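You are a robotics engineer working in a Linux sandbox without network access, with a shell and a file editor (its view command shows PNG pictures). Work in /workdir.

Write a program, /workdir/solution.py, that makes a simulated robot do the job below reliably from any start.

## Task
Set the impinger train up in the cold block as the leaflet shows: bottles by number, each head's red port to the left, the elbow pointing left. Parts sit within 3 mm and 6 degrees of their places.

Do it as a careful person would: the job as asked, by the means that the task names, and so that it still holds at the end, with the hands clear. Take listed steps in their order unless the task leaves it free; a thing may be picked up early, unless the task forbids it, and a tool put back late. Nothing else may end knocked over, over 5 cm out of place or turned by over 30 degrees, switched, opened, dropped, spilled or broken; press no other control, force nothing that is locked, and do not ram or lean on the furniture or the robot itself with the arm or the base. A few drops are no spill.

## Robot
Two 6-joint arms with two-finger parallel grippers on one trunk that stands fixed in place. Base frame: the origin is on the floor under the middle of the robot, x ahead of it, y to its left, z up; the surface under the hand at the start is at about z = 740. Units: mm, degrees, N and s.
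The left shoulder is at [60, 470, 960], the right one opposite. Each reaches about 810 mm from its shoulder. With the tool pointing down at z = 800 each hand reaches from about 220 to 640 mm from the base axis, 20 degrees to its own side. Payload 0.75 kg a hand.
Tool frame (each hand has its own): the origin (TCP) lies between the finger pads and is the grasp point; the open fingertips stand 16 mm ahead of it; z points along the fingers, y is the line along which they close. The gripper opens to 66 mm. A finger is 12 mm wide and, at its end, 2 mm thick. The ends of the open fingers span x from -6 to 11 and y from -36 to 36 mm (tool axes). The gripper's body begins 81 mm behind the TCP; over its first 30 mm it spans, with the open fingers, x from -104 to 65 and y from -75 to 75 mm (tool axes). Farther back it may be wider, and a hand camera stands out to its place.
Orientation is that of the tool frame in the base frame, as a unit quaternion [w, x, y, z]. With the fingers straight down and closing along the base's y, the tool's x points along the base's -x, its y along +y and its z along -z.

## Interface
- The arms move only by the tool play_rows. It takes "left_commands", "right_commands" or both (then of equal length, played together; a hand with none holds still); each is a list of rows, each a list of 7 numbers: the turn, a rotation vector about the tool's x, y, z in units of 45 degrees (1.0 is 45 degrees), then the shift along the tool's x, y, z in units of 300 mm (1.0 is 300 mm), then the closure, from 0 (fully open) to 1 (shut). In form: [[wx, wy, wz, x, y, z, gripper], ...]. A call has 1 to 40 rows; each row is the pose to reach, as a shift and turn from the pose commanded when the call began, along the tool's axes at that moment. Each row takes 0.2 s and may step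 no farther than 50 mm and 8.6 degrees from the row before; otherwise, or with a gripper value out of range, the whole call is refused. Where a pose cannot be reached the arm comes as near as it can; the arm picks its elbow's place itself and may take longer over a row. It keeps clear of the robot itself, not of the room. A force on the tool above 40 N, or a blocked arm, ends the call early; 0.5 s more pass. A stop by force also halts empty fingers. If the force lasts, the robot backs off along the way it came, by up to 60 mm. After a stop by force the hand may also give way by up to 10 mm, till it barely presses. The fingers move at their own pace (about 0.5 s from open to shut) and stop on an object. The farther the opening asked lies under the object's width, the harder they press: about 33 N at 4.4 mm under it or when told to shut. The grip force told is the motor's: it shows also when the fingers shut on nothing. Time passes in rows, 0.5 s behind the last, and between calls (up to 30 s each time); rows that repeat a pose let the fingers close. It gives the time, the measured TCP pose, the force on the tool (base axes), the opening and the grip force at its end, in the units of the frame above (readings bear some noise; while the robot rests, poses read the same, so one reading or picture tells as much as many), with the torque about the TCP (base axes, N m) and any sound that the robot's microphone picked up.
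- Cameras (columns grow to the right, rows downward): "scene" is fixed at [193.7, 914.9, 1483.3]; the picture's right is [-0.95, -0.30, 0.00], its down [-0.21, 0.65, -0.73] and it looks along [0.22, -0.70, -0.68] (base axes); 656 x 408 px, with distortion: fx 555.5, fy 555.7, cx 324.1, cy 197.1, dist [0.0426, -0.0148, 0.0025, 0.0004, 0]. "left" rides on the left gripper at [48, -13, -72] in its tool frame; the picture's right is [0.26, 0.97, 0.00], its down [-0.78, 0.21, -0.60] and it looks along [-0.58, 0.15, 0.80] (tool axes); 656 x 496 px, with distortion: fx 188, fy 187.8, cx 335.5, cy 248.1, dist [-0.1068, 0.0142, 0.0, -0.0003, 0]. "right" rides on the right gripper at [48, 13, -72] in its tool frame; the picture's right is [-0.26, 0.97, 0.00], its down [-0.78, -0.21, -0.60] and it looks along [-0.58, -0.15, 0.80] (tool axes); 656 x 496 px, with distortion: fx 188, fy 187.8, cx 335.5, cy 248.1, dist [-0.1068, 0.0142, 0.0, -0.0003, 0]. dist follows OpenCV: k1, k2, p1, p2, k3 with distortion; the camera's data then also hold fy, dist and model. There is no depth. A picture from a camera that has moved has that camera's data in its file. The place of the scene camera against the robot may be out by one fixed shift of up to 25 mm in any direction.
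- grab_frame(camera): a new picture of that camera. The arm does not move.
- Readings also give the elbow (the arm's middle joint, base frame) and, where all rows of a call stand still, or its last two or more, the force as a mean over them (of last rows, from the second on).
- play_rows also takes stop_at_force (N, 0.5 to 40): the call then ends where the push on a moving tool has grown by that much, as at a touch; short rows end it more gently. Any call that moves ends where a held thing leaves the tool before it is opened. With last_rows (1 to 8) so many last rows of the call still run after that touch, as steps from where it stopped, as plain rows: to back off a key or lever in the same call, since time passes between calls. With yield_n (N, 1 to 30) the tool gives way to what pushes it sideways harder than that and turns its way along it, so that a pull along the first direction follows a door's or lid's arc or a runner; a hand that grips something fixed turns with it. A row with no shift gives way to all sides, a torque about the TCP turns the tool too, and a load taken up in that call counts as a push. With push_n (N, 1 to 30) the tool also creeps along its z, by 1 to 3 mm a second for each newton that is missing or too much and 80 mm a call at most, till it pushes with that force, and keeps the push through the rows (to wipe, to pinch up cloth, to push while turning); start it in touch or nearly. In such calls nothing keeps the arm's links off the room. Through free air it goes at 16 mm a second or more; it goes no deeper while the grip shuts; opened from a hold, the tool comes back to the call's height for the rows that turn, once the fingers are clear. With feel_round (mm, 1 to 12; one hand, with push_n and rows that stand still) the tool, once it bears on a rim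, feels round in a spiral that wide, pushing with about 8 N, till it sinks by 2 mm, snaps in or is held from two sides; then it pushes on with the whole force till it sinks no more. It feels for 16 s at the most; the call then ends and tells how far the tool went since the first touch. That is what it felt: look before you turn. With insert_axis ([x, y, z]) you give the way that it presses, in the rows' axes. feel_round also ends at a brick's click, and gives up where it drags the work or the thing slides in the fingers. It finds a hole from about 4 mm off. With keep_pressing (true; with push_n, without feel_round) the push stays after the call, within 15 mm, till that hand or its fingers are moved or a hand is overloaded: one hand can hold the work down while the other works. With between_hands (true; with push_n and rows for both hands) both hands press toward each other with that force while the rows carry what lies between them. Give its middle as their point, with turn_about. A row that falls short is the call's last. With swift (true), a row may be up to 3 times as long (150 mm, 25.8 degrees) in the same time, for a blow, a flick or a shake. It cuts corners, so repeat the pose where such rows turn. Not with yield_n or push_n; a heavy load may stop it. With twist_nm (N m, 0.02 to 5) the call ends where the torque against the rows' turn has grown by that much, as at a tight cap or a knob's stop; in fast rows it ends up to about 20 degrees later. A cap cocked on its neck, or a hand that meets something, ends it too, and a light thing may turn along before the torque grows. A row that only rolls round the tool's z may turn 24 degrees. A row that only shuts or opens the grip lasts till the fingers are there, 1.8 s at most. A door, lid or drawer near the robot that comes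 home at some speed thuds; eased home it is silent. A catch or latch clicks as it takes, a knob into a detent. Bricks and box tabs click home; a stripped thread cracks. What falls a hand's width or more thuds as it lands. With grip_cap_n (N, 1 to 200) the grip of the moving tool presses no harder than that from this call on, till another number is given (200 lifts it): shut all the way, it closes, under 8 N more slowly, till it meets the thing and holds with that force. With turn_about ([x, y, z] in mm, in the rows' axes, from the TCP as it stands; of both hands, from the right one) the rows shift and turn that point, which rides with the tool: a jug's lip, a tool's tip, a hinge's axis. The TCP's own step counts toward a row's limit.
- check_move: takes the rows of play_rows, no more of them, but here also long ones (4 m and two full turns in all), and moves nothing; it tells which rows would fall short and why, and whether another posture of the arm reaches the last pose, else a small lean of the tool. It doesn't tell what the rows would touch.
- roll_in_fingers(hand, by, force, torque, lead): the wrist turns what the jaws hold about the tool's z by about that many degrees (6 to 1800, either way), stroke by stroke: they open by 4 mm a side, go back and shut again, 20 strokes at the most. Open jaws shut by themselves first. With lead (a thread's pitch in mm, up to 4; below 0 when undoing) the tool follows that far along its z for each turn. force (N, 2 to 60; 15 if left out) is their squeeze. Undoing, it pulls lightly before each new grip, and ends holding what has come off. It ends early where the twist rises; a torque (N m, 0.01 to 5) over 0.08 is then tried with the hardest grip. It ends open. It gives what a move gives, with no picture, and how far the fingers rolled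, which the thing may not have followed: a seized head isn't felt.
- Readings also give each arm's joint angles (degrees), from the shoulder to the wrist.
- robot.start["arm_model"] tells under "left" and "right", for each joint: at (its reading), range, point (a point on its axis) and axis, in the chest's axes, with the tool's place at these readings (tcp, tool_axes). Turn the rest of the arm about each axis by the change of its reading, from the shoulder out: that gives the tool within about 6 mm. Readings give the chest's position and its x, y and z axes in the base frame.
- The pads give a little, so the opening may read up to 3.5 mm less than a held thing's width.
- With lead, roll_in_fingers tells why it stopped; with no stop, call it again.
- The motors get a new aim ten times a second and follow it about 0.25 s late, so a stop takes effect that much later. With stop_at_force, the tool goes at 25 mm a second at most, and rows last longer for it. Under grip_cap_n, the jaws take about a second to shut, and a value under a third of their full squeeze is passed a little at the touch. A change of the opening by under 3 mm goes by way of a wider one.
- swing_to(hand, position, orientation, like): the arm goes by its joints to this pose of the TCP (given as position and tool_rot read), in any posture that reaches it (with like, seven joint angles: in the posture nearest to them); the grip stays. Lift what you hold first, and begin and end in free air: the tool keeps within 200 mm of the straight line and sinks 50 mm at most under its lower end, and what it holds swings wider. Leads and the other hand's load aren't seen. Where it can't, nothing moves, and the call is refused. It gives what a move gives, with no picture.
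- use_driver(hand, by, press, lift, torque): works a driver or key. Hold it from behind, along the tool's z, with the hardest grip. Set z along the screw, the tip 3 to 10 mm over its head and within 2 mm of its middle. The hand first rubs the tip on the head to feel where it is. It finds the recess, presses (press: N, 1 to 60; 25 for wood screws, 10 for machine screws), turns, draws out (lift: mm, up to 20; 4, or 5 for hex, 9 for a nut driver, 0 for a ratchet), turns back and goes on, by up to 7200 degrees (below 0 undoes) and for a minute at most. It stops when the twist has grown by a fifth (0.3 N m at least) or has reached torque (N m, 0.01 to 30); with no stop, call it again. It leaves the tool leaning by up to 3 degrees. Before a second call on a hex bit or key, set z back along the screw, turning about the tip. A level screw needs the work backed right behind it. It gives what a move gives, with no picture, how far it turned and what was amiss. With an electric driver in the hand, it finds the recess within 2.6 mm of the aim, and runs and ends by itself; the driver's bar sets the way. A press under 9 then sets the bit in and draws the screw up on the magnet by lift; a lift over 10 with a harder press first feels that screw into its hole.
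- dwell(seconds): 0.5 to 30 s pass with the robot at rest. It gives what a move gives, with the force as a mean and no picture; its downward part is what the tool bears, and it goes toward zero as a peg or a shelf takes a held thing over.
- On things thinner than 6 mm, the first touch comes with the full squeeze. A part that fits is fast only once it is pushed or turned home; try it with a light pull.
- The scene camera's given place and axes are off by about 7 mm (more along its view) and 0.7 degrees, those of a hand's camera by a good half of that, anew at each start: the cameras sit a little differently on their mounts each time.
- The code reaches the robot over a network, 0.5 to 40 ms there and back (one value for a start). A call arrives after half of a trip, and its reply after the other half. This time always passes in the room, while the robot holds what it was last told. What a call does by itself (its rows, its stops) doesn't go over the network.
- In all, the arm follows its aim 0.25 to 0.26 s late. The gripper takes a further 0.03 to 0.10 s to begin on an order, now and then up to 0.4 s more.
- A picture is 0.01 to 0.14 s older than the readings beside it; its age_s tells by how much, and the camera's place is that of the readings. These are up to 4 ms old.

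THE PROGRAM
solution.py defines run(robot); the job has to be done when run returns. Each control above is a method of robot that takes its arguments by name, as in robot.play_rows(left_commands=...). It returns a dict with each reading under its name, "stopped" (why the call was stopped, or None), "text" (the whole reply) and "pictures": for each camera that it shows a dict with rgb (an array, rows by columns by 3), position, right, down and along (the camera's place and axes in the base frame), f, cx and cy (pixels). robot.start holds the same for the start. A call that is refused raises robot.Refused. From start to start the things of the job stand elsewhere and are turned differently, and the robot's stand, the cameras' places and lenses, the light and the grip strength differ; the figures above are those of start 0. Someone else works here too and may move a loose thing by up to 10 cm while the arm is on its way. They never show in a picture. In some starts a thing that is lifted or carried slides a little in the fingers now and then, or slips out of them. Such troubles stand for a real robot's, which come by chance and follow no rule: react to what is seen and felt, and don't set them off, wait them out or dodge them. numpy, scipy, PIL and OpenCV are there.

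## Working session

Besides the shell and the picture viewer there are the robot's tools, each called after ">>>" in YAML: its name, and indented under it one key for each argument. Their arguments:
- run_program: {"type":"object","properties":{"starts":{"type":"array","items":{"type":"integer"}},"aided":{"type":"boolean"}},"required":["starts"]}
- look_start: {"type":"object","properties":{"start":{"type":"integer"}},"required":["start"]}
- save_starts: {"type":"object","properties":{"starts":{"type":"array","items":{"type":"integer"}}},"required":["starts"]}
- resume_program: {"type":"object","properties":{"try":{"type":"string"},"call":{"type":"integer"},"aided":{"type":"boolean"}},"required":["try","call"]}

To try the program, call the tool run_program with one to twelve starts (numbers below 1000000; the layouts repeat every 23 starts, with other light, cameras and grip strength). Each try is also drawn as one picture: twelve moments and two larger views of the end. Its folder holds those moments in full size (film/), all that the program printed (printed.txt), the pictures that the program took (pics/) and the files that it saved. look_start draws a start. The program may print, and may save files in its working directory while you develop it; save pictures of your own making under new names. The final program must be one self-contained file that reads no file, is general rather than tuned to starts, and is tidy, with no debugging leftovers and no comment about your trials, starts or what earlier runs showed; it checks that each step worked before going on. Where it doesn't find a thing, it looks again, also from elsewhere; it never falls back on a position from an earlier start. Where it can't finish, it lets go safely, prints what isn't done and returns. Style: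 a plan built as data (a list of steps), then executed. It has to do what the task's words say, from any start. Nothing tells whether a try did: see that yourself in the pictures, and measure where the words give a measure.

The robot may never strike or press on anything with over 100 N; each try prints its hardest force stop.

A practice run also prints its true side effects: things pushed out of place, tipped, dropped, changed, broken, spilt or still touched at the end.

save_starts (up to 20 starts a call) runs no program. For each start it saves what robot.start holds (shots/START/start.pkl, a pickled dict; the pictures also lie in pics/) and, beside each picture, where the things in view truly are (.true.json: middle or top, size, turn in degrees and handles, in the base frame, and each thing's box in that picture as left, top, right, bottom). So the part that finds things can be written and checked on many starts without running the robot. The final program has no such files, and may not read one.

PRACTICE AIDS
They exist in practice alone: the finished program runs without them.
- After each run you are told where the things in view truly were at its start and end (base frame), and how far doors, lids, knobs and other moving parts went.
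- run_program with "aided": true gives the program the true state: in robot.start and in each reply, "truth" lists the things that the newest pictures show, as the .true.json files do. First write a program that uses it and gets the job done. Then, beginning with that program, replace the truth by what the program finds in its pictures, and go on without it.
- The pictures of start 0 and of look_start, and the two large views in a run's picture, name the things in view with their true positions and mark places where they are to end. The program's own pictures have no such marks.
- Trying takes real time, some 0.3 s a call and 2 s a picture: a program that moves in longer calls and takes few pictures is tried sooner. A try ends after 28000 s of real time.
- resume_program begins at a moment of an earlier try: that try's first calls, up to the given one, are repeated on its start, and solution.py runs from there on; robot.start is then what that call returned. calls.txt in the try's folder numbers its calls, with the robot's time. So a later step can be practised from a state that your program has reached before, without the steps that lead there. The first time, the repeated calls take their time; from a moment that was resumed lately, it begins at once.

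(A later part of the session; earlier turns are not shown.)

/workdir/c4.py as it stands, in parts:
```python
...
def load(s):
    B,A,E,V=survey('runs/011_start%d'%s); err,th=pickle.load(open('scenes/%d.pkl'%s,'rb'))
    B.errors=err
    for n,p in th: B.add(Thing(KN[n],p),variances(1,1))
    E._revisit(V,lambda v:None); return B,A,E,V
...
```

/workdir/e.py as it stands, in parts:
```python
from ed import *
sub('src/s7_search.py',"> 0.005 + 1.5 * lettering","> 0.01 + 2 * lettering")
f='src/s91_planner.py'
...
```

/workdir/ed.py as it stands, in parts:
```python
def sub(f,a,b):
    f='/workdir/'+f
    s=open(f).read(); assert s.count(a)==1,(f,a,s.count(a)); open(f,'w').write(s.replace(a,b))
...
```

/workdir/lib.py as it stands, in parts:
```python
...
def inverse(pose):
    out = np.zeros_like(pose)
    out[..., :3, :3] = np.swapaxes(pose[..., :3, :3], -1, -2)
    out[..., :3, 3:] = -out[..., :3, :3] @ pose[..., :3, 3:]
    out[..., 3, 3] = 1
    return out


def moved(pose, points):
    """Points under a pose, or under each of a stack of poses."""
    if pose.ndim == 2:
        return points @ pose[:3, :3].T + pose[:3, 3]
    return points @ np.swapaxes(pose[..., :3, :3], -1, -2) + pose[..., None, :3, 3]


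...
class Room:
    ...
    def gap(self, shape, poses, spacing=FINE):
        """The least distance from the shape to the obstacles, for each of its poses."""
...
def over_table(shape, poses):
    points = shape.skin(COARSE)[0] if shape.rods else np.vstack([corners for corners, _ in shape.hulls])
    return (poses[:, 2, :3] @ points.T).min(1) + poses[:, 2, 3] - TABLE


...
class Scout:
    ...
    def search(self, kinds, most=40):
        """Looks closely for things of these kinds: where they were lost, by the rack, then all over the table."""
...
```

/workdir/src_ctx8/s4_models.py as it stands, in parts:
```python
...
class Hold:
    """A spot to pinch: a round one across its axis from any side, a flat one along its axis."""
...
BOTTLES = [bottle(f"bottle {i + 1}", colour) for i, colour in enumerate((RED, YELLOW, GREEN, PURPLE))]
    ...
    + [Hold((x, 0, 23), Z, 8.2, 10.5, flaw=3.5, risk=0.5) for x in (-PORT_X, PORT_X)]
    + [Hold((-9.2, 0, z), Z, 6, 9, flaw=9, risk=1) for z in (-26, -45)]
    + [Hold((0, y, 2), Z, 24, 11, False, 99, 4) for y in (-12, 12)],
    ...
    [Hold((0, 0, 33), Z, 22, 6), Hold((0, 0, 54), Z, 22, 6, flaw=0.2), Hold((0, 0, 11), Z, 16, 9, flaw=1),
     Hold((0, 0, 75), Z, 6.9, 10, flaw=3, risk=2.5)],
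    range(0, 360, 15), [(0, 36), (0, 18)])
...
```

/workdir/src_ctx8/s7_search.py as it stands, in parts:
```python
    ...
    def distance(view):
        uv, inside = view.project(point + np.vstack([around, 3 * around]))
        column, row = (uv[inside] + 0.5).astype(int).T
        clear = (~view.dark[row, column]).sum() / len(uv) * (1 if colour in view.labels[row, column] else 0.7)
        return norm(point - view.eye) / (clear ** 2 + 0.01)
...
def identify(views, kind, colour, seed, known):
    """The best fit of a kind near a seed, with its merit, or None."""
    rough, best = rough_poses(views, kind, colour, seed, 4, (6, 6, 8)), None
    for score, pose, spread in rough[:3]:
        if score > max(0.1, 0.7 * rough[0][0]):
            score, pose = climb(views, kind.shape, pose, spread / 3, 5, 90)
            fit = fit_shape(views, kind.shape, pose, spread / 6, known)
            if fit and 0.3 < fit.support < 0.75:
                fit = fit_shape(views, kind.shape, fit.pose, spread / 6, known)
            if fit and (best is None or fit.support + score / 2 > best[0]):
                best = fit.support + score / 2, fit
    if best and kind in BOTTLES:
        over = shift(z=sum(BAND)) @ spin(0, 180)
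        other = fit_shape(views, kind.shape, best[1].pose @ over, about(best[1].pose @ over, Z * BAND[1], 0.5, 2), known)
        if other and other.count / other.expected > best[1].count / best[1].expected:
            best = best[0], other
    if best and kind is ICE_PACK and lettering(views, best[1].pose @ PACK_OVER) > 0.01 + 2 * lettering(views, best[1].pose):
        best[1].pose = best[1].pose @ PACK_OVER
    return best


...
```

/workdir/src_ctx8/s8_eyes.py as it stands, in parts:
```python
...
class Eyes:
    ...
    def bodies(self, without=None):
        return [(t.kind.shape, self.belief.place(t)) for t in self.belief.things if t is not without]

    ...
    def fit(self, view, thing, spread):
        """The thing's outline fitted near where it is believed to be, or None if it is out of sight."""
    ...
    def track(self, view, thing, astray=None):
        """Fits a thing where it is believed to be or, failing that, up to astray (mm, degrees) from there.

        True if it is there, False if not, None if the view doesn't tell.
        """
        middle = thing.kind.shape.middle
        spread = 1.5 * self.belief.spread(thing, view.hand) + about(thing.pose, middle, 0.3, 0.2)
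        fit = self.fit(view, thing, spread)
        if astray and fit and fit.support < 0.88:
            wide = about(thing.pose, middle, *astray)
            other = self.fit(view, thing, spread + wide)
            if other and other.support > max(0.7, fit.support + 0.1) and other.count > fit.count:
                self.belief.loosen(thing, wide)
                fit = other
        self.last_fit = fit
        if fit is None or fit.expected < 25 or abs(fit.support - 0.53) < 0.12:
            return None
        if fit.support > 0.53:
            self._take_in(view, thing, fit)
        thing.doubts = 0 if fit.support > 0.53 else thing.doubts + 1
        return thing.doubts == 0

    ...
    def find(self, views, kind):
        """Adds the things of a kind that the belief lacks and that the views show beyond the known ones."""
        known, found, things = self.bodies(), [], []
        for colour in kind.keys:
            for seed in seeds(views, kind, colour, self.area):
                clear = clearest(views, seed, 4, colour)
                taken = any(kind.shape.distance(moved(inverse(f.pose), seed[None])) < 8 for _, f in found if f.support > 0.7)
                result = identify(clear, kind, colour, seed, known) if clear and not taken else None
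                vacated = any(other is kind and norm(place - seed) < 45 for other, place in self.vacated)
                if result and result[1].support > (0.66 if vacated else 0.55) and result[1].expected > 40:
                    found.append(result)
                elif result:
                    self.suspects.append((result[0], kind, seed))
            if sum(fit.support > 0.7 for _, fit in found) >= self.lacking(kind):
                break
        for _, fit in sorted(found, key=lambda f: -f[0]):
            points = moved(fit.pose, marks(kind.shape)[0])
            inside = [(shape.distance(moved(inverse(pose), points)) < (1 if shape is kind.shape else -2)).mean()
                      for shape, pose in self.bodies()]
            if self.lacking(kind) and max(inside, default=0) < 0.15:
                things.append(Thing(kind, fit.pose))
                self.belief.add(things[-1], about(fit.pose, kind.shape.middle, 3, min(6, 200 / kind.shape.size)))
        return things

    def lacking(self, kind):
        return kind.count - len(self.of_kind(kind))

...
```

```bash
cd /workdir && cat src/dev_job.py src/dev_rec.py dd.sh h3.py sc.py; for s in 1 7 11 17 18 20 21 13; do echo "== $s"; grep -v '^$' runs/029_start$s/printed.txt | cut -c1-160 | head -20; done
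```

```text
class Spy:
    """wraps methods to keep a diary"""
    def __init__(self, robot, job):
        self.robot, self.job, self.looks, self.f = robot, job, [], open('diary.txt', 'w', buffering=1)
        self.states = []
        B, A, E, P = job.belief, job.arms, job.eyes, job.planner
        for obj, names in ((job, 'do survey search pick_up hand_over set_in sink_in sweep straighten lose recover put_down inspect confirm accept hemmed_in take'), (A, 'trim press shut line swing sink feel relax'), (P, 'route path'), (E, 'look track shoot find_all')):
            for n in names.split():
                if hasattr(obj, n): setattr(obj, n, self.wrap(n, getattr(obj, n)))
    def say(self, *a): print('%6.1f #%d' % (self.robot.last['t'], len(self.robot.log) - 1), *a, file=self.f)
    def wrap(self, name, fn):
        pre, post = getattr(self, 'pre_' + name, None), getattr(self, 'post_' + name, None)
        def call(*a, **k):
            if pre: pre(*a, **k)
            try: r = fn(*a, **k)
            except Trouble as e:
                if name in ('route', 'path', 'line', 'press', 'trim', 'shut', 'do', 'put_down', 'recover'): self.say('TROUBLE in', name, e)
                raise
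            if post: post(r, *a, **k)
            return r
        return call
    def pre_do(self, step): self.home = None; self.say('=====', step.title, 'cpu %.0f' % time.process_time())
    def pre_search(self, kinds, *a): self.say('search', [k.name for k in kinds if self.job.eyes.lacking(k)])
    def post_find_all(self, r, *a): self.say('lacking', [k.name for k in PARTS + [RACK, BOARD] if self.job.eyes.lacking(k)])
    def pre_lose(self, t): self.say('LOSE', t.kind.name)
    def pre_swing(self, h, q): self.say('swing', h)
    def pre_confirm(self, t, *a): self.say('confirm', t.kind.name)
    def pre_put_down(self):
        if self.job.held: self.say('put_down')
    def pre_sweep(self, leg): self.say('SWEEP', leg.hand, leg.thing.pose[:3, 3].round(), 'to', (leg.thing.pose @ leg.reach @ leg.sweep[-1] @ inverse(leg.reach))[:3, 2:].round(1).T.tolist())
    def post_hemmed_in(self, r, t):
        if r: self.say('hemmed in', t.kind.name, t.pose[:3, 3].round())
    def pre_route(self, things, seat, held=None):
        if self.job.planner.gone: return
        J, B = self.job, self.job.belief; ix = lambda t: B.things.index(t) if t in B.things else None
        self.states.append(dict(i=len(self.robot.log) - 1, things=[(t.kind.name, t.pose, t.holder) for t in B.things], errors=copy.deepcopy(B.errors), reading=dict(B.reading), width=dict(J.arms.width), steps=[ix(s.thing) for s in J.plan], args=([ix(t) for t in things], seat), held=held and (held.hand, held.grasp.pose, held.grasp.hold.point)))
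    def post_route(self, r, *a):
        cost, legs = r
        if self.job.planner.gone: return
        if not legs: return self.say('route NONE')
        d = lambda l: '%s h%d o%.0f' % (l.hand, ([tuple(h.point) == tuple(l.grasp.hold.point) for h in l.thing.kind.holds] + [True]).index(True), l.grasp.opening)
        P = self.job.belief.place(legs[0].thing); l = legs[0]
        self.say('route %.1f' % cost, ' > '.join(map(d, legs)), *(() if l.thing.holder else (P[:3, 3].round(), 'tilt %.0f pitch %.0f skew %.0f' % (angle_between(P[:3, 2], Z), angle_between((P @ l.reach)[:3, 2], -Z), angle_between(l.reach[:3, 1], l.grasp.pose[:3, 1])), l.way_out is not None and l.way_out[-1].round())))
    def pre_trim(self, hand, pose, focus, *a): self.n0, self.m0 = len(self.robot.log), self.job.arms.miss(hand, pose, focus)
    def post_trim(self, r, hand, pose, focus, *a):
        m = self.job.arms.miss(hand, pose, focus); self.say('  trim', len(self.robot.log) - self.n0, self.m0[:3].round(1), '->', m[:3].round(1), '%.1f deg' % norm(m[3:]), 'across %.1f' % r)
    def post_shut(self, r, hand, w): self.say('  shut', w, self.job.arms.width[hand])
    def pre_straighten(self, t, turn): self.say('STRAIGHTEN', t.kind.name, '%.1f' % turn)
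    def pre_inspect(self): self.say('===== inspect')
    def post_inspect(self, r):
        self.home = None; J = self.job; self.say('INSPECTED', ' '.join('%.1f/%.1f' % (norm(g[:3, 3]), np.degrees(np.arctan2(g[1, 0], g[0, 0]))) for g in [inverse(seat_of(s, J.block)) @ s.thing.pose for s in J.plan if s.thing]))
    def pre_sink_in(self, hand, thing, home, *a): self.home = hand, home, thing.pose[:3, 3]; self.say('  push_home pitch %.0f q' % angle_between(home[:3, 2], -Z), self.job.belief.reading[hand].round())
    def contact(self, what):
        if getattr(self, 'home', None): self.say('   ', what, self.job.arms.miss(*self.home).round(1), 'F', self.robot.last[self.home[0] + '_contact_force'], [l for l in self.robot.last['text'].split('\n') if 'sound' in l or 'click' in l] or '')
    def post_line(self, *a, **k): self.contact('line')
    def post_press(self, r, hand, force, *a): self.contact('press %g' % force)
    def post_sink(self, *a): self.contact('sink')
    def post_swing(self, *a): self.contact('swing')
    def post_feel(self, *a):
        self.contact('feel'); self.say('      ', [l for l in self.robot.last['text'].split('\n') if not l.startswith(('left', 'right', 'chest', 't:'))])
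    def post_shoot(self, view, hand):
        self.view, self.fits = view, []
    def pre_track(self, view, thing, *a): self.before = inverse(view.pose) @ self.job.belief.place(thing)
    def post_track(self, r, view, thing, *a):
        f = self.job.eyes.last_fit
        if f is not None and view is self.view:
            a, b = self.before, inverse(view.pose) @ self.job.belief.place(thing); m = thing.kind.shape.middle
            self.fits.append((thing, r, f.support, f.expected, norm(moved(a, m) - moved(b, m)), difference(thing.kind, a, b)[1]))
    def post_look(self, r, hand, watched=()):
        B = self.job.belief
        self.say('  look', ' '.join('%s%s:%s%.2f/%d(%.1f,%.1f)' % ('*' * bool(t.holder), t.kind.name[:3] + t.kind.name[-1], {True: '', False: 'NO', None: '?'}[v], s, n, d, a) for t, v, s, n, d, a in self.fits if t.holder or t in watched or t.kind is BLOCK or v is False))
        self.looks.append((len(self.robot.log) - 1, hand, self.view.pose, self.view.grey, [(t.kind.name, B.place(t)) for t in B.things], B.tool(hand)))
    def post_set_in(self, r, step):
        self.home = None
        if step.thing:
            g = twist_of(inverse(seat_of(step, self.job.block)) @ step.thing.pose)
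            self.say('  SEAT', g[:3].round(1), '%.1f deg' % difference(step.kind, step.thing.pose, seat_of(step, self.job.block))[1])
    def save(self): pickle.dump(self.looks, open('looks.pkl', 'wb')); pickle.dump(self.states, open('states.pkl', 'wb'))


def run(robot):
    robot = Recorder(robot)
    job = Job(robot, build_plan()); spy = Spy(robot, job)
    job.ATTEMPTS = 6
    try:
        try: job.run()
        except Trouble as e: print('END', e)
        job.leave(); print([s.title for s in job.undone()] or 'DONE')
    except TimeoutError as e: print('END', e)
    finally: robot.save(); spy.save(); print('t', robot.last['t'], 'cpu %.0f' % time.process_time())


# ======================= development only
import pickle, time, os
np.set_printoptions(suppress=True, precision=2, linewidth=170)


class Recorder:
    def __init__(self, robot):
        self._r, self.start, self.Refused, self.log, self.last, self.truth = robot, robot.start, robot.Refused, [], dict(robot.start), {}
        if len(robot.start.get('pictures') or ()) < 3:
            self.start = dict(robot.dwell(seconds=1)); self.start['pictures'] = {h: robot.grab_frame(camera=h)['pictures'][h] for h in HANDS}
            self.last = dict(self.start)
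        self.keep('start', {}, self.start)

    def keep(self, name, k, r):
        s = {a: b for a, b in r.items() if a != 'pictures'}
        s['pictures'] = {c: {a: b for a, b in p.items() if a != 'rgb'} for c, p in (r.get('pictures') or {}).items()}
        self.last.update(s); self.log.append((name, k, s))

    def __getattr__(self, name):
        def call(**k):
            if self.last['t'] > 2600: raise TimeoutError('dev time limit')
            try: r = getattr(self._r, name)(**k)
            except self.Refused as e:
                self.log.append((name, k, {'refused': str(e)})); raise
            self.keep(name, k, r); return r
        return call

    def save(self): pickle.dump(self.log, open('log.pkl', 'wb'))
#!/bin/bash
# dd.sh FOLDER lo hi : diary lines between call numbers
awk -v lo=$2 -v hi=$3 '{split($0,a,"#"); n=a[2]+0; if (n>=lo && n<=hi) print}' runs/$1/diary.txt | cut -c1-${4:-170}
import pickle,sys,numpy as np
def truths(folder,name,lo=0,hi=1e9):
    L=pickle.load(open('runs/%s/log.pkl'%folder,'rb')); last=None
    for i,(n,k,r) in enumerate(L):
        if n=='grab_frame' and lo<=i<=hi and 'truth' in r:
            T=r['truth']; T=T['things'] if isinstance(T,dict) else T
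            c=sorted((tuple(int(x) for x in t['centre']),int(t.get('tilt',0)),int(t.get('yaw',0))) for t in T if name in t['name'])
            if c!=last: print(i,c)
            last=c
if __name__=='__main__': truths(sys.argv[1],sys.argv[2],*map(int,sys.argv[3:]))
"""score aided runs from the last truth seen of each thing"""
import pickle,sys,glob,numpy as np
def score(things):
    b=[t for t in things if t['name']=='cold block'][0]; a=np.radians(b['yaw']); Rm=np.array([[np.cos(a),-np.sin(a)],[np.sin(a),np.cos(a)]]); c=np.array(b['centre'][:2])
    W=[(i-1.5)*70 for i in range(4)]
    want=[('ice pack',x,34,787.5,180) for x in(-70,70)]+[(n+' impinger bottle',x,-22,800,0) for n,x in zip(('red','yellow','green','purple'),W)]+[('impinger head',x,-22,822,360) for x in W]+[('bridge tube',x+35,-22,889,180) for x in W[:3]]+[('inlet elbow',W[0]-21.3,-22,883,360),('drying tube',W[3]+12,-22,904,0)]
    out=[]; worst=[0,0]
    for n,x,y,z,m in want:
        p=np.r_[c+Rm@[x,y],z]; cs=[(np.linalg.norm(np.array(t['centre'])-p),i) for i,t in enumerate(things) if t['name']==n]
        if not cs or min(cs)[0]>15: out.append('NO '+n.split()[-1]+'%d'%x); continue
        d,t=min(cs)[0],things[min(cs)[1]]; dy=(t['yaw']-b['yaw']+m/2)%m-m/2 if m else 0; an=max(abs(dy),t.get('tilt',0)); worst=np.maximum(worst,[d,an])
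        if d>2.1 or an>3.5: out.append('%s%d d%.1f a%.0f t%d'%(n.split()[-1],x,d,dy,t.get('tilt',0)))
    return 'worst %.1f mm %.0f deg '%tuple(worst)+'; '.join(out)
if __name__=='__main__':
  for f in sorted(sum([glob.glob('runs/%s_*'%a) for a in sys.argv[1:]],[])):
    L=pickle.load(open(f+'/log.pkl','rb')); T=[r['truth'] for n,k,r in L if n=='grab_frame' and r.get('truth')][::-1]; things=list(T[0])
    for t in sum(T[1:6],[]):
        if not any(o['name']==t['name'] and np.linalg.norm(np.subtract(o['centre'],t['centre']))<30 for o in things): things.append(t)
    print(f[5:],score(things))
== 1
the head is gone from where it was
the head is gone from where it was
head onto bottle 3: the head doesn't sit in the fingers as it did
head onto bottle 4: the head doesn't sit in the fingers as it did
head onto bottle 4: the left arm stopped: stopped in row 2 (right hand): the held thing left the tool; the commanded pose is now the measured one
head onto bottle 4: the head doesn't sit in the fingers as it did
DONE
t 1398.4 cpu 180
== 7
elbow onto head 1: the elbow doesn't sit in the fingers as it did
DONE
t 896.0 cpu 94
== 11
DONE
t 872.2 cpu 101
== 17
ice pack into slot 2: the ice pack doesn't sit right
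bottle 1 into well 1: the bottle 1 doesn't sit in the fingers as it did
bottle 1 into well 1: found no good grasp on the bottle 1
bottle 1 into well 1: the bottle 1 doesn't sit in the fingers as it did
bottle 1 into well 1: found no good grasp on the bottle 1
DONE
t 1174.6 cpu 120
== 18
head onto bottle 3: the head is not to be seen where it was
DONE
t 977.3 cpu 108
== 20
bottle 4 into well 4: the bottle 4 is not to be seen where it was
head onto bottle 2: the head is not to be seen where it was
DONE
t 1056.0 cpu 107
== 21
head onto bottle 1: the head doesn't sit in the fingers as it did
DONE
t 1044.1 cpu 99
== 13
bottle 4 into well 4: the left arm stopped: stopped in row 6 (left hand): the held thing left the tool; the commanded pose is now the measured one
bottle 4 into well 4: the bottle 4 doesn't sit in the fingers as it did
bottle 4 into well 4: the bottle 4 can't be lined up
head onto bottle 2: the head doesn't sit in the fingers as it did
head onto bottle 4: the bottle 4 is not to be seen where it was
elbow onto head 1: the elbow doesn't sit in the fingers as it did
elbow onto head 1: the head is not to be seen where it was
the bridge is gone from where it was
elbow onto head 1: the head is not to be seen where it was
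the head is gone from where it was
t 1607.3 cpu 156
Traceback (most recent call last):
  File "solution.py", line 2992, in run
    try: job.run()
         ~~~~~~~^^
  File "solution.py", line 2849, in run
```

```bash
cd /workdir && grep -n "TROUBLE\|LOSE\|=====" runs/029_start1/diary.txt | cut -c1-170 | head -50; grep -n "TROUBLE\|LOSE\|=====" runs/029_start17/diary.txt | cut -c1-170 | head -20
```

```text
6:  87.2 #34 ===== ice pack into slot 1 cpu 42
27: 136.4 #57 ===== ice pack into slot 2 cpu 45
32: 148.9 #63 LOSE head
60: 265.9 #126 ===== bottle 1 into well 1 cpu 63
81: 313.8 #155 ===== bottle 2 into well 2 cpu 66
102: 351.9 #178 ===== bottle 3 into well 3 cpu 69
125: 404.0 #207 ===== bottle 4 into well 4 cpu 72
146: 442.6 #231 ===== head onto bottle 1 cpu 75
171: 491.2 #265 ===== head onto bottle 2 cpu 82
176: 513.1 #272 LOSE head
203: 593.8 #313 ===== head onto bottle 3 cpu 91
211: 621.8 #325 TROUBLE in do the head doesn't sit in the fingers as it did
216: 644.4 #332 ===== head onto bottle 3 cpu 96
242: 710.1 #368 ===== head onto bottle 4 cpu 103
261: 779.1 #400 TROUBLE in do the head doesn't sit in the fingers as it did
266: 799.5 #406 ===== head onto bottle 4 cpu 119
274: 832.1 #417 TROUBLE in do the left arm stopped: stopped in row 2 (right hand): the held thing left the tool; the commanded pose is now the measured one
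277: 834.8 #419 LOSE head
278: 834.8 #419 ===== head onto bottle 4 cpu 121
292: 943.7 #466 TROUBLE in do the head doesn't sit in the fingers as it did
297: 962.7 #472 ===== head onto bottle 4 cpu 143
323:1030.4 #510 ===== ice pack into slot 2 cpu 149
344:1088.1 #544 ===== bridge from head 1 to head 2 cpu 153
365:1127.7 #567 ===== bridge from head 2 to head 3 cpu 157
386:1187.0 #598 ===== bridge from head 3 to head 4 cpu 162
407:1228.7 #623 ===== elbow onto head 1 cpu 166
436:1311.4 #668 ===== drying tube onto head 4 cpu 173
457:1362.5 #697 ===== inspect
6:  80.6 #34 ===== ice pack into slot 1 cpu 35
27: 127.6 #61 ===== ice pack into slot 2 cpu 37
60: 242.3 #114 TROUBLE in do the ice pack doesn't sit right
61: 242.3 #114 ===== ice pack into slot 2 cpu 41
68: 271.8 #124 ===== bottle 1 into well 1 cpu 43
76: 298.8 #138 TROUBLE in do the bottle 1 doesn't sit in the fingers as it did
81: 318.8 #145 ===== bottle 1 into well 1 cpu 44
86: 336.3 #151 TROUBLE in do found no good grasp on the bottle 1
87: 336.3 #151 ===== bottle 1 into well 1 cpu 45
95: 366.0 #166 TROUBLE in do the bottle 1 doesn't sit in the fingers as it did
100: 388.3 #173 ===== bottle 1 into well 1 cpu 46
105: 406.7 #179 TROUBLE in do found no good grasp on the bottle 1
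106: 406.7 #179 ===== bottle 1 into well 1 cpu 47
135: 485.2 #221 ===== bottle 2 into well 2 cpu 50
156: 536.7 #251 ===== bottle 3 into well 3 cpu 53
177: 572.0 #274 ===== bottle 4 into well 4 cpu 57
198: 617.1 #303 ===== head onto bottle 1 cpu 61
223: 677.2 #339 ===== head onto bottle 2 cpu 70
248: 725.5 #371 ===== head onto bottle 3 cpu 78
273: 770.8 #401 ===== head onto bottle 4 cpu 85
```

```bash
cd /workdir && sed -n '61,106p' runs/029_start17/diary.txt | cut -c1-150; python h3.py 029_start17 "red imp" 120 222
```

```text
 242.3 #114 ===== ice pack into slot 2 cpu 41
 242.3 #114 confirm bottle 4
 252.7 #117   look pegd:NO0.28/164(0.0,0.0) colk:0.98/117(0.4,0.0) rack:NO0.15/205(0.0,0.0) bot4:0.91/231(0.3,0.2)
 252.7 #117 confirm ice pack
 256.1 #119   look colk:1.00/166(0.3,0.0) icek:0.91/67(1.0,1.2)
 261.1 #121   look colk:0.99/95(0.3,0.0) icek:0.91/78(0.2,0.4)
 271.8 #124   look colk:1.00/335(0.5,0.1) icek:0.86/65(0.3,0.4)
 271.8 #124 ===== bottle 1 into well 1 cpu 43
 271.8 #124 route 7.0 left h2 o56 > right h0 o56 [335. 284. 740.] tilt 0 pitch 60 skew 0 [ 0.  0. 55.]
 283.6 #128   look colk:0.93/105(1.6,0.1) bot1:0.88/232(1.7,0.1)
 285.4 #129   trim 0 [-0.8 -0.5  0.2] -> [-0.8 -0.5  0.2] 1.0 deg across 1.1
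 285.4 #130   look colk:0.96/115(0.8,0.1) bot1:0.94/233(0.6,0.1)
 294.5 #135   trim 4 [-3.2 -0.8  1. ] -> [-1.9 -0.4  0.7] 1.3 deg across 2.3
 296.6 #136   shut 42 40.6
 298.8 #138   look *bot1:NO0.14/152(0.0,0.0) colk:0.97/118(0.8,0.1)
 298.8 #138 TROUBLE in do the bottle 1 doesn't sit in the fingers as it did
 301.0 #139   shut 0 40.5
 305.1 #140 confirm bottle 1
 309.3 #142   look colk:0.99/94(0.7,0.1) *bot1:0.75/132(15.4,2.8)
 318.8 #145   look colk:1.00/90(1.1,0.1) *bot1:0.80/149(9.4,2.9)
 318.8 #145 ===== bottle 1 into well 1 cpu 44
 318.8 #145 route NONE
 318.8 #145 put_down
 333.0 #148   trim 0 [-2.4 -3.2 -1.3] -> [-2.4 -3.2 -1.3] 0.8 deg across 3.3
 336.3 #151   look bot1:0.91/192(4.0,1.2)
 336.3 #151 TROUBLE in do found no good grasp on the bottle 1
 336.3 #151 ===== bottle 1 into well 1 cpu 45
 336.3 #151 route 7.0 left h2 o56 > right h0 o56 [450. 563. 739.] tilt 1 pitch 59 skew 0 [ 0.  0. 55.]
 347.5 #154   look bot1:0.81/231(2.4,0.4)
 353.1 #157   trim 2 [-1.7  0.2 -2.4] -> [-1.   0.2 -0.1] 0.3 deg across 1.0
 353.1 #158   look bot1:0.84/237(0.5,0.2)
 362.2 #163   trim 4 [-1.9  1.  -0.8] -> [-2.   0.9 -0.8] 0.4 deg across 1.9
 364.3 #164   shut 42 40.6
 366.0 #166   look *bot1:NO0.03/172(0.0,0.0)
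 366.0 #166 TROUBLE in do the bottle 1 doesn't sit in the fingers as it did
 368.1 #167   shut 0 40.6
 374.6 #168 confirm bottle 1
 378.9 #170   look colk:0.99/90(0.7,0.1) *bot1:0.78/128(17.4,7.1)
 388.3 #173   look colk:0.99/85(1.0,0.1) *bot1:0.78/131(11.9,2.7)
 388.3 #173 ===== bottle 1 into well 1 cpu 46
 388.3 #173 route NONE
 388.3 #173 put_down
 403.5 #176   trim 0 [-2.8 -0.5 -0.4] -> [-2.8 -0.5 -0.4] 0.4 deg across 2.6
 406.7 #179   look bot1:0.82/240(4.0,1.2)
 406.7 #179 TROUBLE in do found no good grasp on the bottle 1
 406.7 #179 ===== bottle 1 into well 1 cpu 47
121 [((333, 285, 790), 0, -130)]
138 [((337, 286, 822), 3, -125)]
142 [((394, 66, 1017), 17, -47)]
145 [((394, 65, 1020), 17, -47)]
151 [((446, 567, 790), 0, -85)]
166 [((449, 565, 818), 7, -87)]
170 [((396, 70, 1009), 12, 87)]
173 [((396, 70, 1010), 12, 87)]
179 [((451, 561, 790), 0, -131)]
189 [((453, 560, 846), 1, -131)]
191 [((415, -96, 898), 21, 111)]
194 [((416, -96, 898), 21, 111)]
204 [((416, -97, 897), 21, 111)]
207 [((563, -108, 854), 2, 53)]
209 [((566, -105, 840), 1, 54)]
218 [((565, -104, 800), 0, 54)]
```

```bash
cd /workdir && sed -n '27,36p;171,178p;203,216p;255,297p;323,332p' runs/029_start1/diary.txt | cut -c1-150
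```

```text
 136.4 #57 ===== ice pack into slot 2 cpu 45
 136.4 #57 confirm head
 141.2 #59   look head:NO0.26/211(0.0,0.0)
 145.9 #61   look colk:1.00/84(1.0,0.1) head:NO0.36/255(0.0,0.0)
 148.9 #63   look colk:0.99/191(0.2,0.1) head:NO0.40/215(0.0,0.0)
 148.9 #63 LOSE head
 148.9 #63 search ['head']
 159.1 #69 lacking ['head']
 198.6 #93 lacking []
 198.6 #93 route 2.9 left h9 o34 [636. 138. 740.] tilt 0 pitch 15 skew 0 [ 0.  0. 55.]
 491.2 #265 ===== head onto bottle 2 cpu 82
 491.2 #265 confirm head
 494.4 #267   look head:NO0.19/203(0.0,0.0)
 501.0 #269   look colk:1.00/77(0.2,0.1) head:NO0.40/244(0.0,0.0) bot1:NO0.36/38(0.0,0.0)
 513.1 #272   look colk:0.76/55(1.2,0.1) head:NO0.35/102(0.0,0.0)
 513.1 #272 LOSE head
 513.1 #272 search ['head']
 539.5 #280 lacking []
 593.8 #313 ===== head onto bottle 3 cpu 91
 593.8 #313 route 9.2 right h0 o51 > left h0 o58 [361.  10. 761.] tilt 79 pitch 43 skew 0 [  0.   0. 104.]
 609.4 #317   look colk:0.94/80(1.5,0.2) head:0.90/218(3.6,4.5)
 613.2 #319   trim 1 [-0.  -0.2  2.8] -> [ 0.2 -0.7  0.3] 0.8 deg across 0.9
 613.2 #320   look colk:0.93/44(0.6,0.1) head:0.80/160(0.2,0.5)
 617.0 #322   trim 1 [ 5.2 -1.3  0.1] -> [ 0.9 -0.7  0. ] 0.2 deg across 1.1
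 619.3 #323   shut 44 42.5
 621.8 #325   look *head:NO0.26/141(0.0,0.0) colk:1.00/91(0.4,0.0)
 621.8 #325 TROUBLE in do the head doesn't sit in the fingers as it did
 624.3 #326   shut 0 42.5
 627.4 #327 confirm head
 631.9 #329   look colk:0.99/134(0.6,0.1) *head:0.76/105(5.0,4.6)
 644.4 #332   look colk:0.97/30(0.7,0.1) *head:0.65/167(3.2,1.3)
 644.4 #332 ===== head onto bottle 3 cpu 96
 760.2 #387   look colk:1.00/27(0.2,0.1) head:0.69/143(0.3,0.2)
 769.7 #392   trim 4 [0.2 0.2 3.1] -> [0.5 0.9 1.4] 0.2 deg across 1.1
 769.7 #393   look colk:?0.79/19(0.0,0.0) head:0.67/127(0.4,0.1)
 773.5 #395   trim 1 [1.  0.1 2.7] -> [-0.6 -0.1  1.9] 0.3 deg across 1.0
 775.4 #396   shut 24 24.3
 779.1 #400   look *head:NO0.41/199(0.0,0.0)
 779.1 #400 TROUBLE in do the head doesn't sit in the fingers as it did
 781.4 #401   shut 0 24.3
 788.1 #402 confirm head
 792.1 #404   look colk:1.00/113(0.6,0.1) *head:0.81/89(38.7,36.8)
 799.5 #406   look colk:1.00/46(1.9,0.2) *head:0.71/95(12.6,16.6)
 799.5 #406 ===== head onto bottle 4 cpu 119
 799.5 #406 route 12.8 left h7 o38 > right h5 o20 > left h0 o58
 812.8 #409   look *head:NO0.25/127(0.0,0.0)
 820.6 #412   look colk:1.00/67(2.4,0.2)
 822.4 #413   trim 0 [-0.  -0.2 -0.7] -> [-0.  -0.2 -0.7] 0.5 deg across 0.3
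 822.4 #414   look colk:0.97/61(1.1,0.1)
 823.9 #415   trim 0 [ 0.2  0.5 -1.1] -> [ 0.2  0.5 -1.1] 0.6 deg across 0.4
 831.2 #416   shut 6 4.1
 832.1 #417 TROUBLE in do the left arm stopped: stopped in row 2 (right hand): the held thing left the tool; the commanded pose is now the measured on
 832.1 #417 swing right
 834.8 #419   shut 0 0.0
 834.8 #419 LOSE head
 834.8 #419 ===== head onto bottle 4 cpu 121
 834.8 #419 search ['head']
 834.8 #419 swing left
 860.7 #427 lacking ['head']
 904.5 #452 lacking []
 904.5 #452 route 12.0 right h0 o66 > left h0 o58 [ 598. -108.  760.] tilt 89 pitch 34 skew 26 [-17. -10. 104.]
 925.8 #455   look colk:0.99/72(0.9,0.1) head:0.91/161(2.1,0.7)
 929.5 #457   trim 1 [-1.4  1.2  2.1] -> [0.3 0.2 1.2] 0.4 deg across 0.0
 929.5 #458   look colk:0.81/32(0.5,0.0) head:0.67/165(0.5,0.5)
 931.2 #459   trim 0 [0.9 0.2 1.5] -> [0.9 0.2 1.5] 0.1 deg across 0.5
 933.8 #460   shut 44 43.0
 938.5 #464   look *head:?0.42/185(0.0,0.0) colk:0.97/59(1.6,0.2) rack:NO0.28/89(0.0,0.0)
 938.5 #464 route 5.2 right h0 o58 > left h0 o58
 943.7 #466   look *head:NO0.37/114(0.0,0.0) colk:0.97/70(1.8,0.2)
 943.7 #466 TROUBLE in do the head doesn't sit in the fingers as it did
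 946.2 #467   shut 0 42.7
 949.0 #468 confirm head
 957.9 #470   look colk:1.00/30(0.4,0.1) *head:0.84/169(18.5,29.1)
 962.7 #472   look colk:0.97/72(1.2,0.1) *head:0.80/192(0.6,1.0)
 962.7 #472 ===== head onto bottle 4 cpu 143
1030.4 #510 ===== ice pack into slot 2 cpu 149
1030.4 #510 route 5.8 left h7 o34 [449. 562. 740.] tilt 0 pitch 30 skew 0 [ 0.  0. 55.]
1039.3 #513   look colk:?1.00/24(0.0,0.0) icek:1.00/78(0.2,0.1)
1043.1 #515   trim 1 [-0.6 -1.3  0. ] -> [-0.4 -0.7 -1.2] 0.2 deg across 0.6
1043.1 #516   look icek:1.00/77(0.4,0.1)
1044.5 #517   trim 0 [-0.8 -1.1 -0.5] -> [-0.8 -1.1 -0.5] 0.3 deg across 1.1
1046.6 #518   shut 20 19.2
1048.4 #520   look *icek:0.89/57(0.2,0.2) colk:?1.00/13(0.0,0.0)
1048.4 #520 route 5.3 left h7 o34
1054.7 #522   look *icek:0.89/55(0.2,0.2) colk:0.98/45(0.6,0.1)
```

```bash
cd /workdir && cat > w11.py <<'EOF'
import glob,re,sys
tot=0
for f in sorted(sum([glob.glob('runs/%s_*/diary.txt'%a) for a in sys.argv[1:]],[])):
    L=open(f).read().split('\n'); title=''; seq=[]
    for l in L:
        if '=====' in l: title=l.split('=====')[1].split('cpu')[0].strip()
        if 'push_home' in l: seq=[]; tot+=1; n=l.split('#')[1].split()[0]
        m=re.search(r'    (sink|line|press \d+|feel) \[(.*?)\]',l)
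        if m: v=[float(x) for x in m.group(2).split()]; seq.append('%s %.1f/%.1f'%(m.group(1),-v[2],(v[0]**2+v[1]**2)**.5))
        if ('SEAT' in l or 'TROUBLE in do' in l) and seq:
            if any('press 5' in s for s in seq): print(f[5:-10],n,title[:14],'|',', '.join(seq[-6:]),'|',l.split('#')[1][4:60])
            seq=[]
print(tot)
EOF
python w11.py 02[0-9] | cut -c1-230
```

```text
029_start13 677 elbow onto hea | sink 1.8/1.1, line 2.0/3.4, press 0 4.7/3.4, press 5 2.6/4.6, press 12 -14.2/26.8 | TROUBLE in do the elbow doesn't sit in the fingers as it
029_start20 478 bridge from he | sink 5.0/1.6, line 3.8/1.9, press 0 4.0/1.7, press 5 3.3/1.2, line 58.5/35.7 |   SEAT [-1.1 -0.7  1.8] 1.0 deg
029_start7 362 bridge from he | sink 4.6/0.7, line 3.3/1.4, press 0 3.5/1.3, press 5 3.1/2.0, line 65.3/19.8 |   SEAT [ 0.4 -0.3  2.4] 1.2 deg
270
```

```bash
cd /workdir && cat > w12.py <<'EOF'
import glob,re,sys,numpy as np
rows=[];cnt=[]
for f in sorted(sum([glob.glob('runs/%s_*/diary.txt'%a) for a in sys.argv[1:]],[])):
    L=open(f).read().split('\n'); title=''
    for l in L:
        if '=====' in l: title=l.split('=====')[1].split('cpu')[0].strip()
        if ' look ' in l and '*' in l and title[:4] in('brid','elbo','dryi','head'):
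            for m in re.finditer(r' (head|bot\d):(NO|\?)?([\d.]+)/(\d+)\(([\d.]+),([\d.]+)\)',l):
                s,n,d,a=map(float,m.groups()[2:])
                if m.group(1)=='head' and title[:4]!='head': cnt.append((s,n,m.group(2)=='NO'))
                if d>3 or a>5: print(f[5:-10],l.split('#')[1].split()[0],title[:14],m.group(0))
c=np.array(cnt); print(len(c),np.percentile(c[:,1],[5,25,50,75]),np.percentile(c[:,0],[5,25,50,75]),c[:,2].mean())
EOF
python w12.py 02[0-9] | cut -c1-130 | tail -40
```

```text
020_start1 494 bridge from he  head:0.86/67(3.4,4.5)
020_start1 902 bridge from he  head:0.79/68(3.7,13.4)
020_start1 930 bridge from he  head:0.83/97(5.8,17.0)
020_start13 554 elbow onto hea  head:0.86/134(0.2,5.1)
020_start9 435 bridge from he  head:0.96/73(7.1,5.4)
020_start9 497 elbow onto hea  head:0.94/124(4.1,5.8)
029_start1 555 bridge from he  head:0.90/80(3.8,4.8)
029_start11 369 bridge from he  head:0.91/123(3.8,4.7)
029_start11 443 elbow onto hea  head:0.86/121(3.5,4.4)
029_start19 499 bridge from he  head:0.80/95(3.4,5.4)
029_start19 509 bridge from he  head:0.76/25(7.8,13.1)
029_start7 387 bridge from he  head:0.71/78(3.2,8.0)
029_start7 488 drying tube on  head:0.90/122(4.0,6.3)
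029_start9 461 bridge from he  head:0.89/64(6.2,5.0)
412 [ 27.55  56.    86.5  117.  ] [0.23   0.7    0.83   0.9025] 0.09223300970873786
```

```bash
cd /workdir && cat ed.py p1.py w9.py | head -90; grep -n "state\|scene\|^def \|^class " lk.py | head -20; grep -n "route NONE\|search\|lacking\|TROUBLE" runs/029_start10/diary.txt | cut -c1-120 | head -20
```

```text
def sub(f,a,b):
    f='/workdir/'+f
    s=open(f).read(); assert s.count(a)==1,(f,a,s.count(a)); open(f,'w').write(s.replace(a,b))
def between(f,a,b,new):
    """replace from the start of a up to (not including) b; b None = to the end"""
    f='/workdir/'+f
    s=open(f).read(); assert s.count(a)==1,(f,a,s.count(a)); i=s.index(a); j=len(s) if b is None else s.index(b,i+1)
    open(f,'w').write(s[:i]+new+s[j:])
from lk import *
def desc(l,P):
    T=P@l.grasp.pose; return '%s h%d w%.0f%s'%(l.hand[0].upper(),[h is l.grasp.hold for h in (BOTTLES[0] if l.thing.kind in BOTTLES else l.thing.kind).holds].index(True),l.grasp.opening,' p%.0f%s'%(angle_between(T[:3,2],-Z),'' if l.reach is None or np.allclose(l.reach,l.grasp.pose) else ' sk%d'%angle_between(l.reach[:3,1],l.grasp.pose[:3,1])) if l.offer is None else '')
def offline(J,out):
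    B,P=J.belief,J.planner
    def pick(leg): J.held=leg; out.append('(%s %s'%(leg.thing.kind.name,leg.thing.pose[:2,3].round())); B.hand_to(leg.thing,leg.hand); leg.thing.pose=inverse(leg.grasp.pose)
    def down():
        T,o=P.resting_place(J.held); t=J.held.thing; t.holder=None; t.pose=T@t.pose; J.held=None; out.append('->%s h%.0f)'%(J.middle(t)[:2].round(),over_table(t.kind.shape,t.pose[None])[0]))
    J.pick_up,J.put_down=pick,down
    J.clear_the_way()
    for st in J.plan:
        free=J.loose([st.kind]); seat=seat_of(st,J.block); t=time.time()
        if not free: st.thing=Thing(st.kind,seat); B.add(st.thing,variances(1,1)); continue
        J.make_room(free,seat); cost,legs=P.route(free,seat)
        if legs:
            l=legs[0]; st.thing=l.thing
            if cost>6: out.append('%s:%.1f[%s%s]'%(st.kind.name[:4],cost,'>'.join(desc(x,l.thing.pose) for x in legs),' out%d'%len(l.way_out) if len(l.way_out)==3 else ''))
        else: st.thing=free[0]; out.append('%s:FAIL %s'%(st.kind.name,st.thing.pose[:3,3].round()))
        st.thing.pose=seat
if __name__=='__main__':
  for s in map(int,sys.argv[1:]):
    J=scene(s); out=[]; t0=time.time(); offline(J,out); print(s,'%.0fs'%(time.time()-t0),' '.join(out),flush=True)
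from lk import *
EXT=lambda side:(((-26, 26), (-79, 79), (-104, -75)), ((20, 69), (-13 * side - 17, -13 * side + 17), (-98, -66)),((-127, -20), (-34, 34), (-135, -80)), ((-49, 30), (-39, 39), (-235, -100)))
def study(J,p,holdpts,hand='right'):
    P=J.planner; room=P.room([p]); G=Grasps(p.kind); rng=np.random.default_rng(0)
    parts=[Shape(hulls=[box(*e,PLAIN)]) for e in EXT(SIDE[hand])]
    for pt in holdpts:
        own=[g for g in G.all if g.hold.point==pt]; n=60000//len(own)
        holds=[g.hold for g in own]*n; poses=np.tile(np.array([g.pose for g in own]),(n,1,1))
        R,S,C=askew(holds,poses,8,rng,p.pose[2,:3]*(p.pose[2,2]<.5)); T=p.pose@R
        q=J.belief.posture(hand,T); jr=joint_room(q)
        ok=np.flatnonzero((C<2)&(jr>1)&(over_table(PALM[hand],T)>0)&(over_table(finger_bulk(20),T)>-5)); ok=ok[np.argsort(-room.rough_palm_gaps(T[ok]))[:500]]
        if not len(ok): print(pt,'none'); continue
        f,r=room.arm_gaps(hand,q[ok],T[ok],holds[0].width+7)
        for k in np.argsort(-np.minimum(f,r))[:2]:
            i=ok[k]; print(pt,'f %.0f r %.0f room %.0f'%(f[k],r[k],jr[i]),q[i].round(),'z',T[i,:3,2].round(2),'x',T[i,:3,0].round(2),'skew %.1f'%C[i],[room.gap(s,T[i:i+1],COARSE)[0].round() for s in parts])
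HEAD.holds=HEAD.holds+[Hold((-9.2,0,z),Z,6,9) for z in (-60,-72)]
J,(things,seat,held)=state('029_start10'); study(J,things[0],[(-9.2,0,-60),(-9.2,0,-72)]); study(J,things[0],[(-9.2,0,-60),(-9.2,0,-72)],'left')
3:class Run:
14:def marked(v,shape,pose,others):
17:def show(items,half=45,S=330,n=4,plain=True):
24:class NoRobot:
27:def job_of(things,st=None):
39:def state(folder,i=-1):
40:    S=pickle.load(open('runs/%s/states.pkl'%folder,'rb')); st=S[-1] if i<0 else [s for s in S if s['i']==i][0]
43:def top(bodies,c,half,S=400,side=False):
49:def scene(s):
3:  44.6 #28 lacking ['bottle 3', 'head']
4:  44.6 #28 search ['bottle 3', 'head']
5:  84.7 #35 lacking ['bottle 3', 'head']
6: 116.8 #43 lacking ['bottle 3', 'head']
7: 148.7 #51 lacking ['bottle 3']
8: 186.4 #59 lacking ['bottle 3']
9: 210.7 #67 lacking ['bottle 3', 'head']
10: 238.1 #75 lacking ['head']
167: 552.1 #270 TROUBLE in do the head is not to be seen where it was
221: 676.0 #347 search ['head']
222: 699.9 #355 lacking ['head']
223: 733.5 #363 lacking ['head']
224: 766.7 #371 lacking []
227: 785.6 #374 TROUBLE in do the head is not to be seen where it was
234: 798.8 #381 search ['head']
235: 812.0 #387 lacking ['head']
236: 852.9 #411 lacking ['head']
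237: 873.9 #417 lacking ['head']
238: 897.2 #424 lacking ['head']
239: 925.8 #432 lacking []
```

```bash
cd /workdir && export OMP_NUM_THREADS=1 && python - <<'EOF'
from ed import *
# bottles: only a lying one may be the other way round
sub('src/s7_search.py',"    if best and kind in BOTTLES:\n","    if best and kind in BOTTLES and abs(best[1].pose[2, 2]) < 0.7:\n")
# nothing floats
sub('src/s8_eyes.py',"""            inside = [(shape.distance(moved(inverse(pose), points)) < (1 if shape is kind.shape else -2)).mean()
                      for shape, pose in self.bodies()]
            if self.lacking(kind) and max(inside, default=0) < 0.15:
""","""            gaps = [(shape, shape.distance(moved(inverse(pose), points))) for shape, pose in self.bodies()]
            inside = any((gap < (1 if shape is kind.shape else -2)).mean() > 0.15 for shape, gap in gaps)
            floating = min([over_table(kind.shape, fit.pose[None])[0], *(gap.min() for _, gap in gaps)]) > 14
            if self.lacking(kind) and not inside and not floating:
""")
sub('src/s8_eyes.py',"other.count > fit.count:","other.count > max(fit.count, 0 if thing.holder else 35):")
sub('src/s4_models.py',"for z in (-26, -45)]","for z in (-26, -45, -60, -72)]")
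sub('src/s4_models.py',"""     Hold((0, 0, 75), Z, 6.9, 10, flaw=3, risk=2.5)],""","""     Hold((0, 0, 63), Z, 22.5, 9, flaw=0.5), Hold((0, 0, 75), Z, 6.9, 10, flaw=3, risk=6)],""")
EOF
python build.py; sed -n 24,62p lk.py; python - <<'EOF'
from lk import *
import json,glob
ys=[]
for f in sorted(glob.glob('shots/*/pics/*scene*.true.json')):
    T=json.load(open(f)); T=T['things'] if isinstance(T,dict) else T
    ys+=[(t['centre'][1],t['centre'][0],t['name']) for t in T if 'centre' in t]
ys.sort(); print(ys[:6],ys[-6:],len(ys))
EOF
```

```text
class NoRobot:
    Refused=Exception
    def __init__(s): s.start=pickle.load(open('/workdir/shots/0/start.pkl','rb'))
def job_of(things,st=None):
    J=Job(NoRobot(),build_plan()); B=J.belief
    for n,p,*h in things:
        t=Thing(KINDS[n],p); t.holder=h[0] if h else None; B.add(t,variances(1,1))
    J.block=J.eyes.of_kind(BLOCK)[0]
    for h in HANDS: B.reading[h]=posture(h,own_side(h,*PARKED))
    if st:
        B.errors,B.reading,J.arms.width=st['errors'],st['reading'],st['width']
        for s,i in zip(J.plan,st['steps']): s.thing=None if i is None else B.things[i]
        if st['held']:
            h,p,pt=st['held']; t=[t for t in B.things if t.holder==h][0]; J.held=Leg(t,h,Grasp(p,[o for o in t.kind.holds if o.point==pt][0]))
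    return J
def state(folder,i=-1):
    S=pickle.load(open('runs/%s/states.pkl'%folder,'rb')); st=S[-1] if i<0 else [s for s in S if s['i']==i][0]
    J=job_of(st['things'],st); return J,([J.belief.things[k] for k in st['args'][0]],st['args'][1],J.held)
COL={GREY:(150,150,150),BLACK:(0,0,0),WHITE:(255,255,255),PALE:(200,200,200),PLAIN:(120,120,120),RED:(0,0,255),ORANGE:(0,140,255),YELLOW:(0,220,255),GREEN:(0,200,0),CYAN:(255,220,80),BLUE:(255,60,0),PURPLE:(200,0,160)}
def top(bodies,c,half,S=400,side=False):
    im=np.full((S,S,3),60,np.uint8); P=np.vstack([moved(p,s.skin(3.0)[0]) for s,p in bodies]); C=np.concatenate([s.skin(3.0)[2] for s,p in bodies])
    for i in np.argsort(P[:,2]):
        u,v=S/2-(P[i,1]-c[1])*S/2/half,S/2-(P[i,0]-c[0])*S/2/half
        if 0<=u<S and 0<=v<S: cv2.circle(im,(int(u),int(v)),1,COL.get(C[i],(230,200,200)),-1)
    return im
def scene(s):
    import c4
    B,A,E,V=c4.load(s); return job_of([(t.kind.name,t.pose) for t in B.things])
[(-494.0, 489.0, 'bridge tube'), (-490.0, 383.0, 'bridge tube'), (-488.0, 555.0, 'drying tube'), (-469.0, 519.0, 'bridge tube'), (-460.0, 742.0, 'bridge tube'), (-459.0, 348.0, 'inlet elbow')] [(488.0, 469.0, 'purple impinger bottle'), (491.0, 443.0, 'purple impinger bottle'), (496.0, 297.0, 'red impinger bottle'), (544.0, 510.0, 'purple impinger bottle'), (575.0, 505.0, 'purple impinger bottle'), (583.0, 474.0, 'ice pack')] 368
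```

```bash
cd /workdir && python - <<'EOF'
import cv2,glob,numpy as np
ims=[cv2.resize(cv2.imread(glob.glob('shots/%d/pics/*scene*.png'%s)[0]),(492,306)) for s in (2,5,8,13,15,19)]
cv2.imwrite('v/a.png',np.vstack([np.hstack(ims[:3]),np.hstack(ims[3:])]))
EOF
```

```text
(no output)
```

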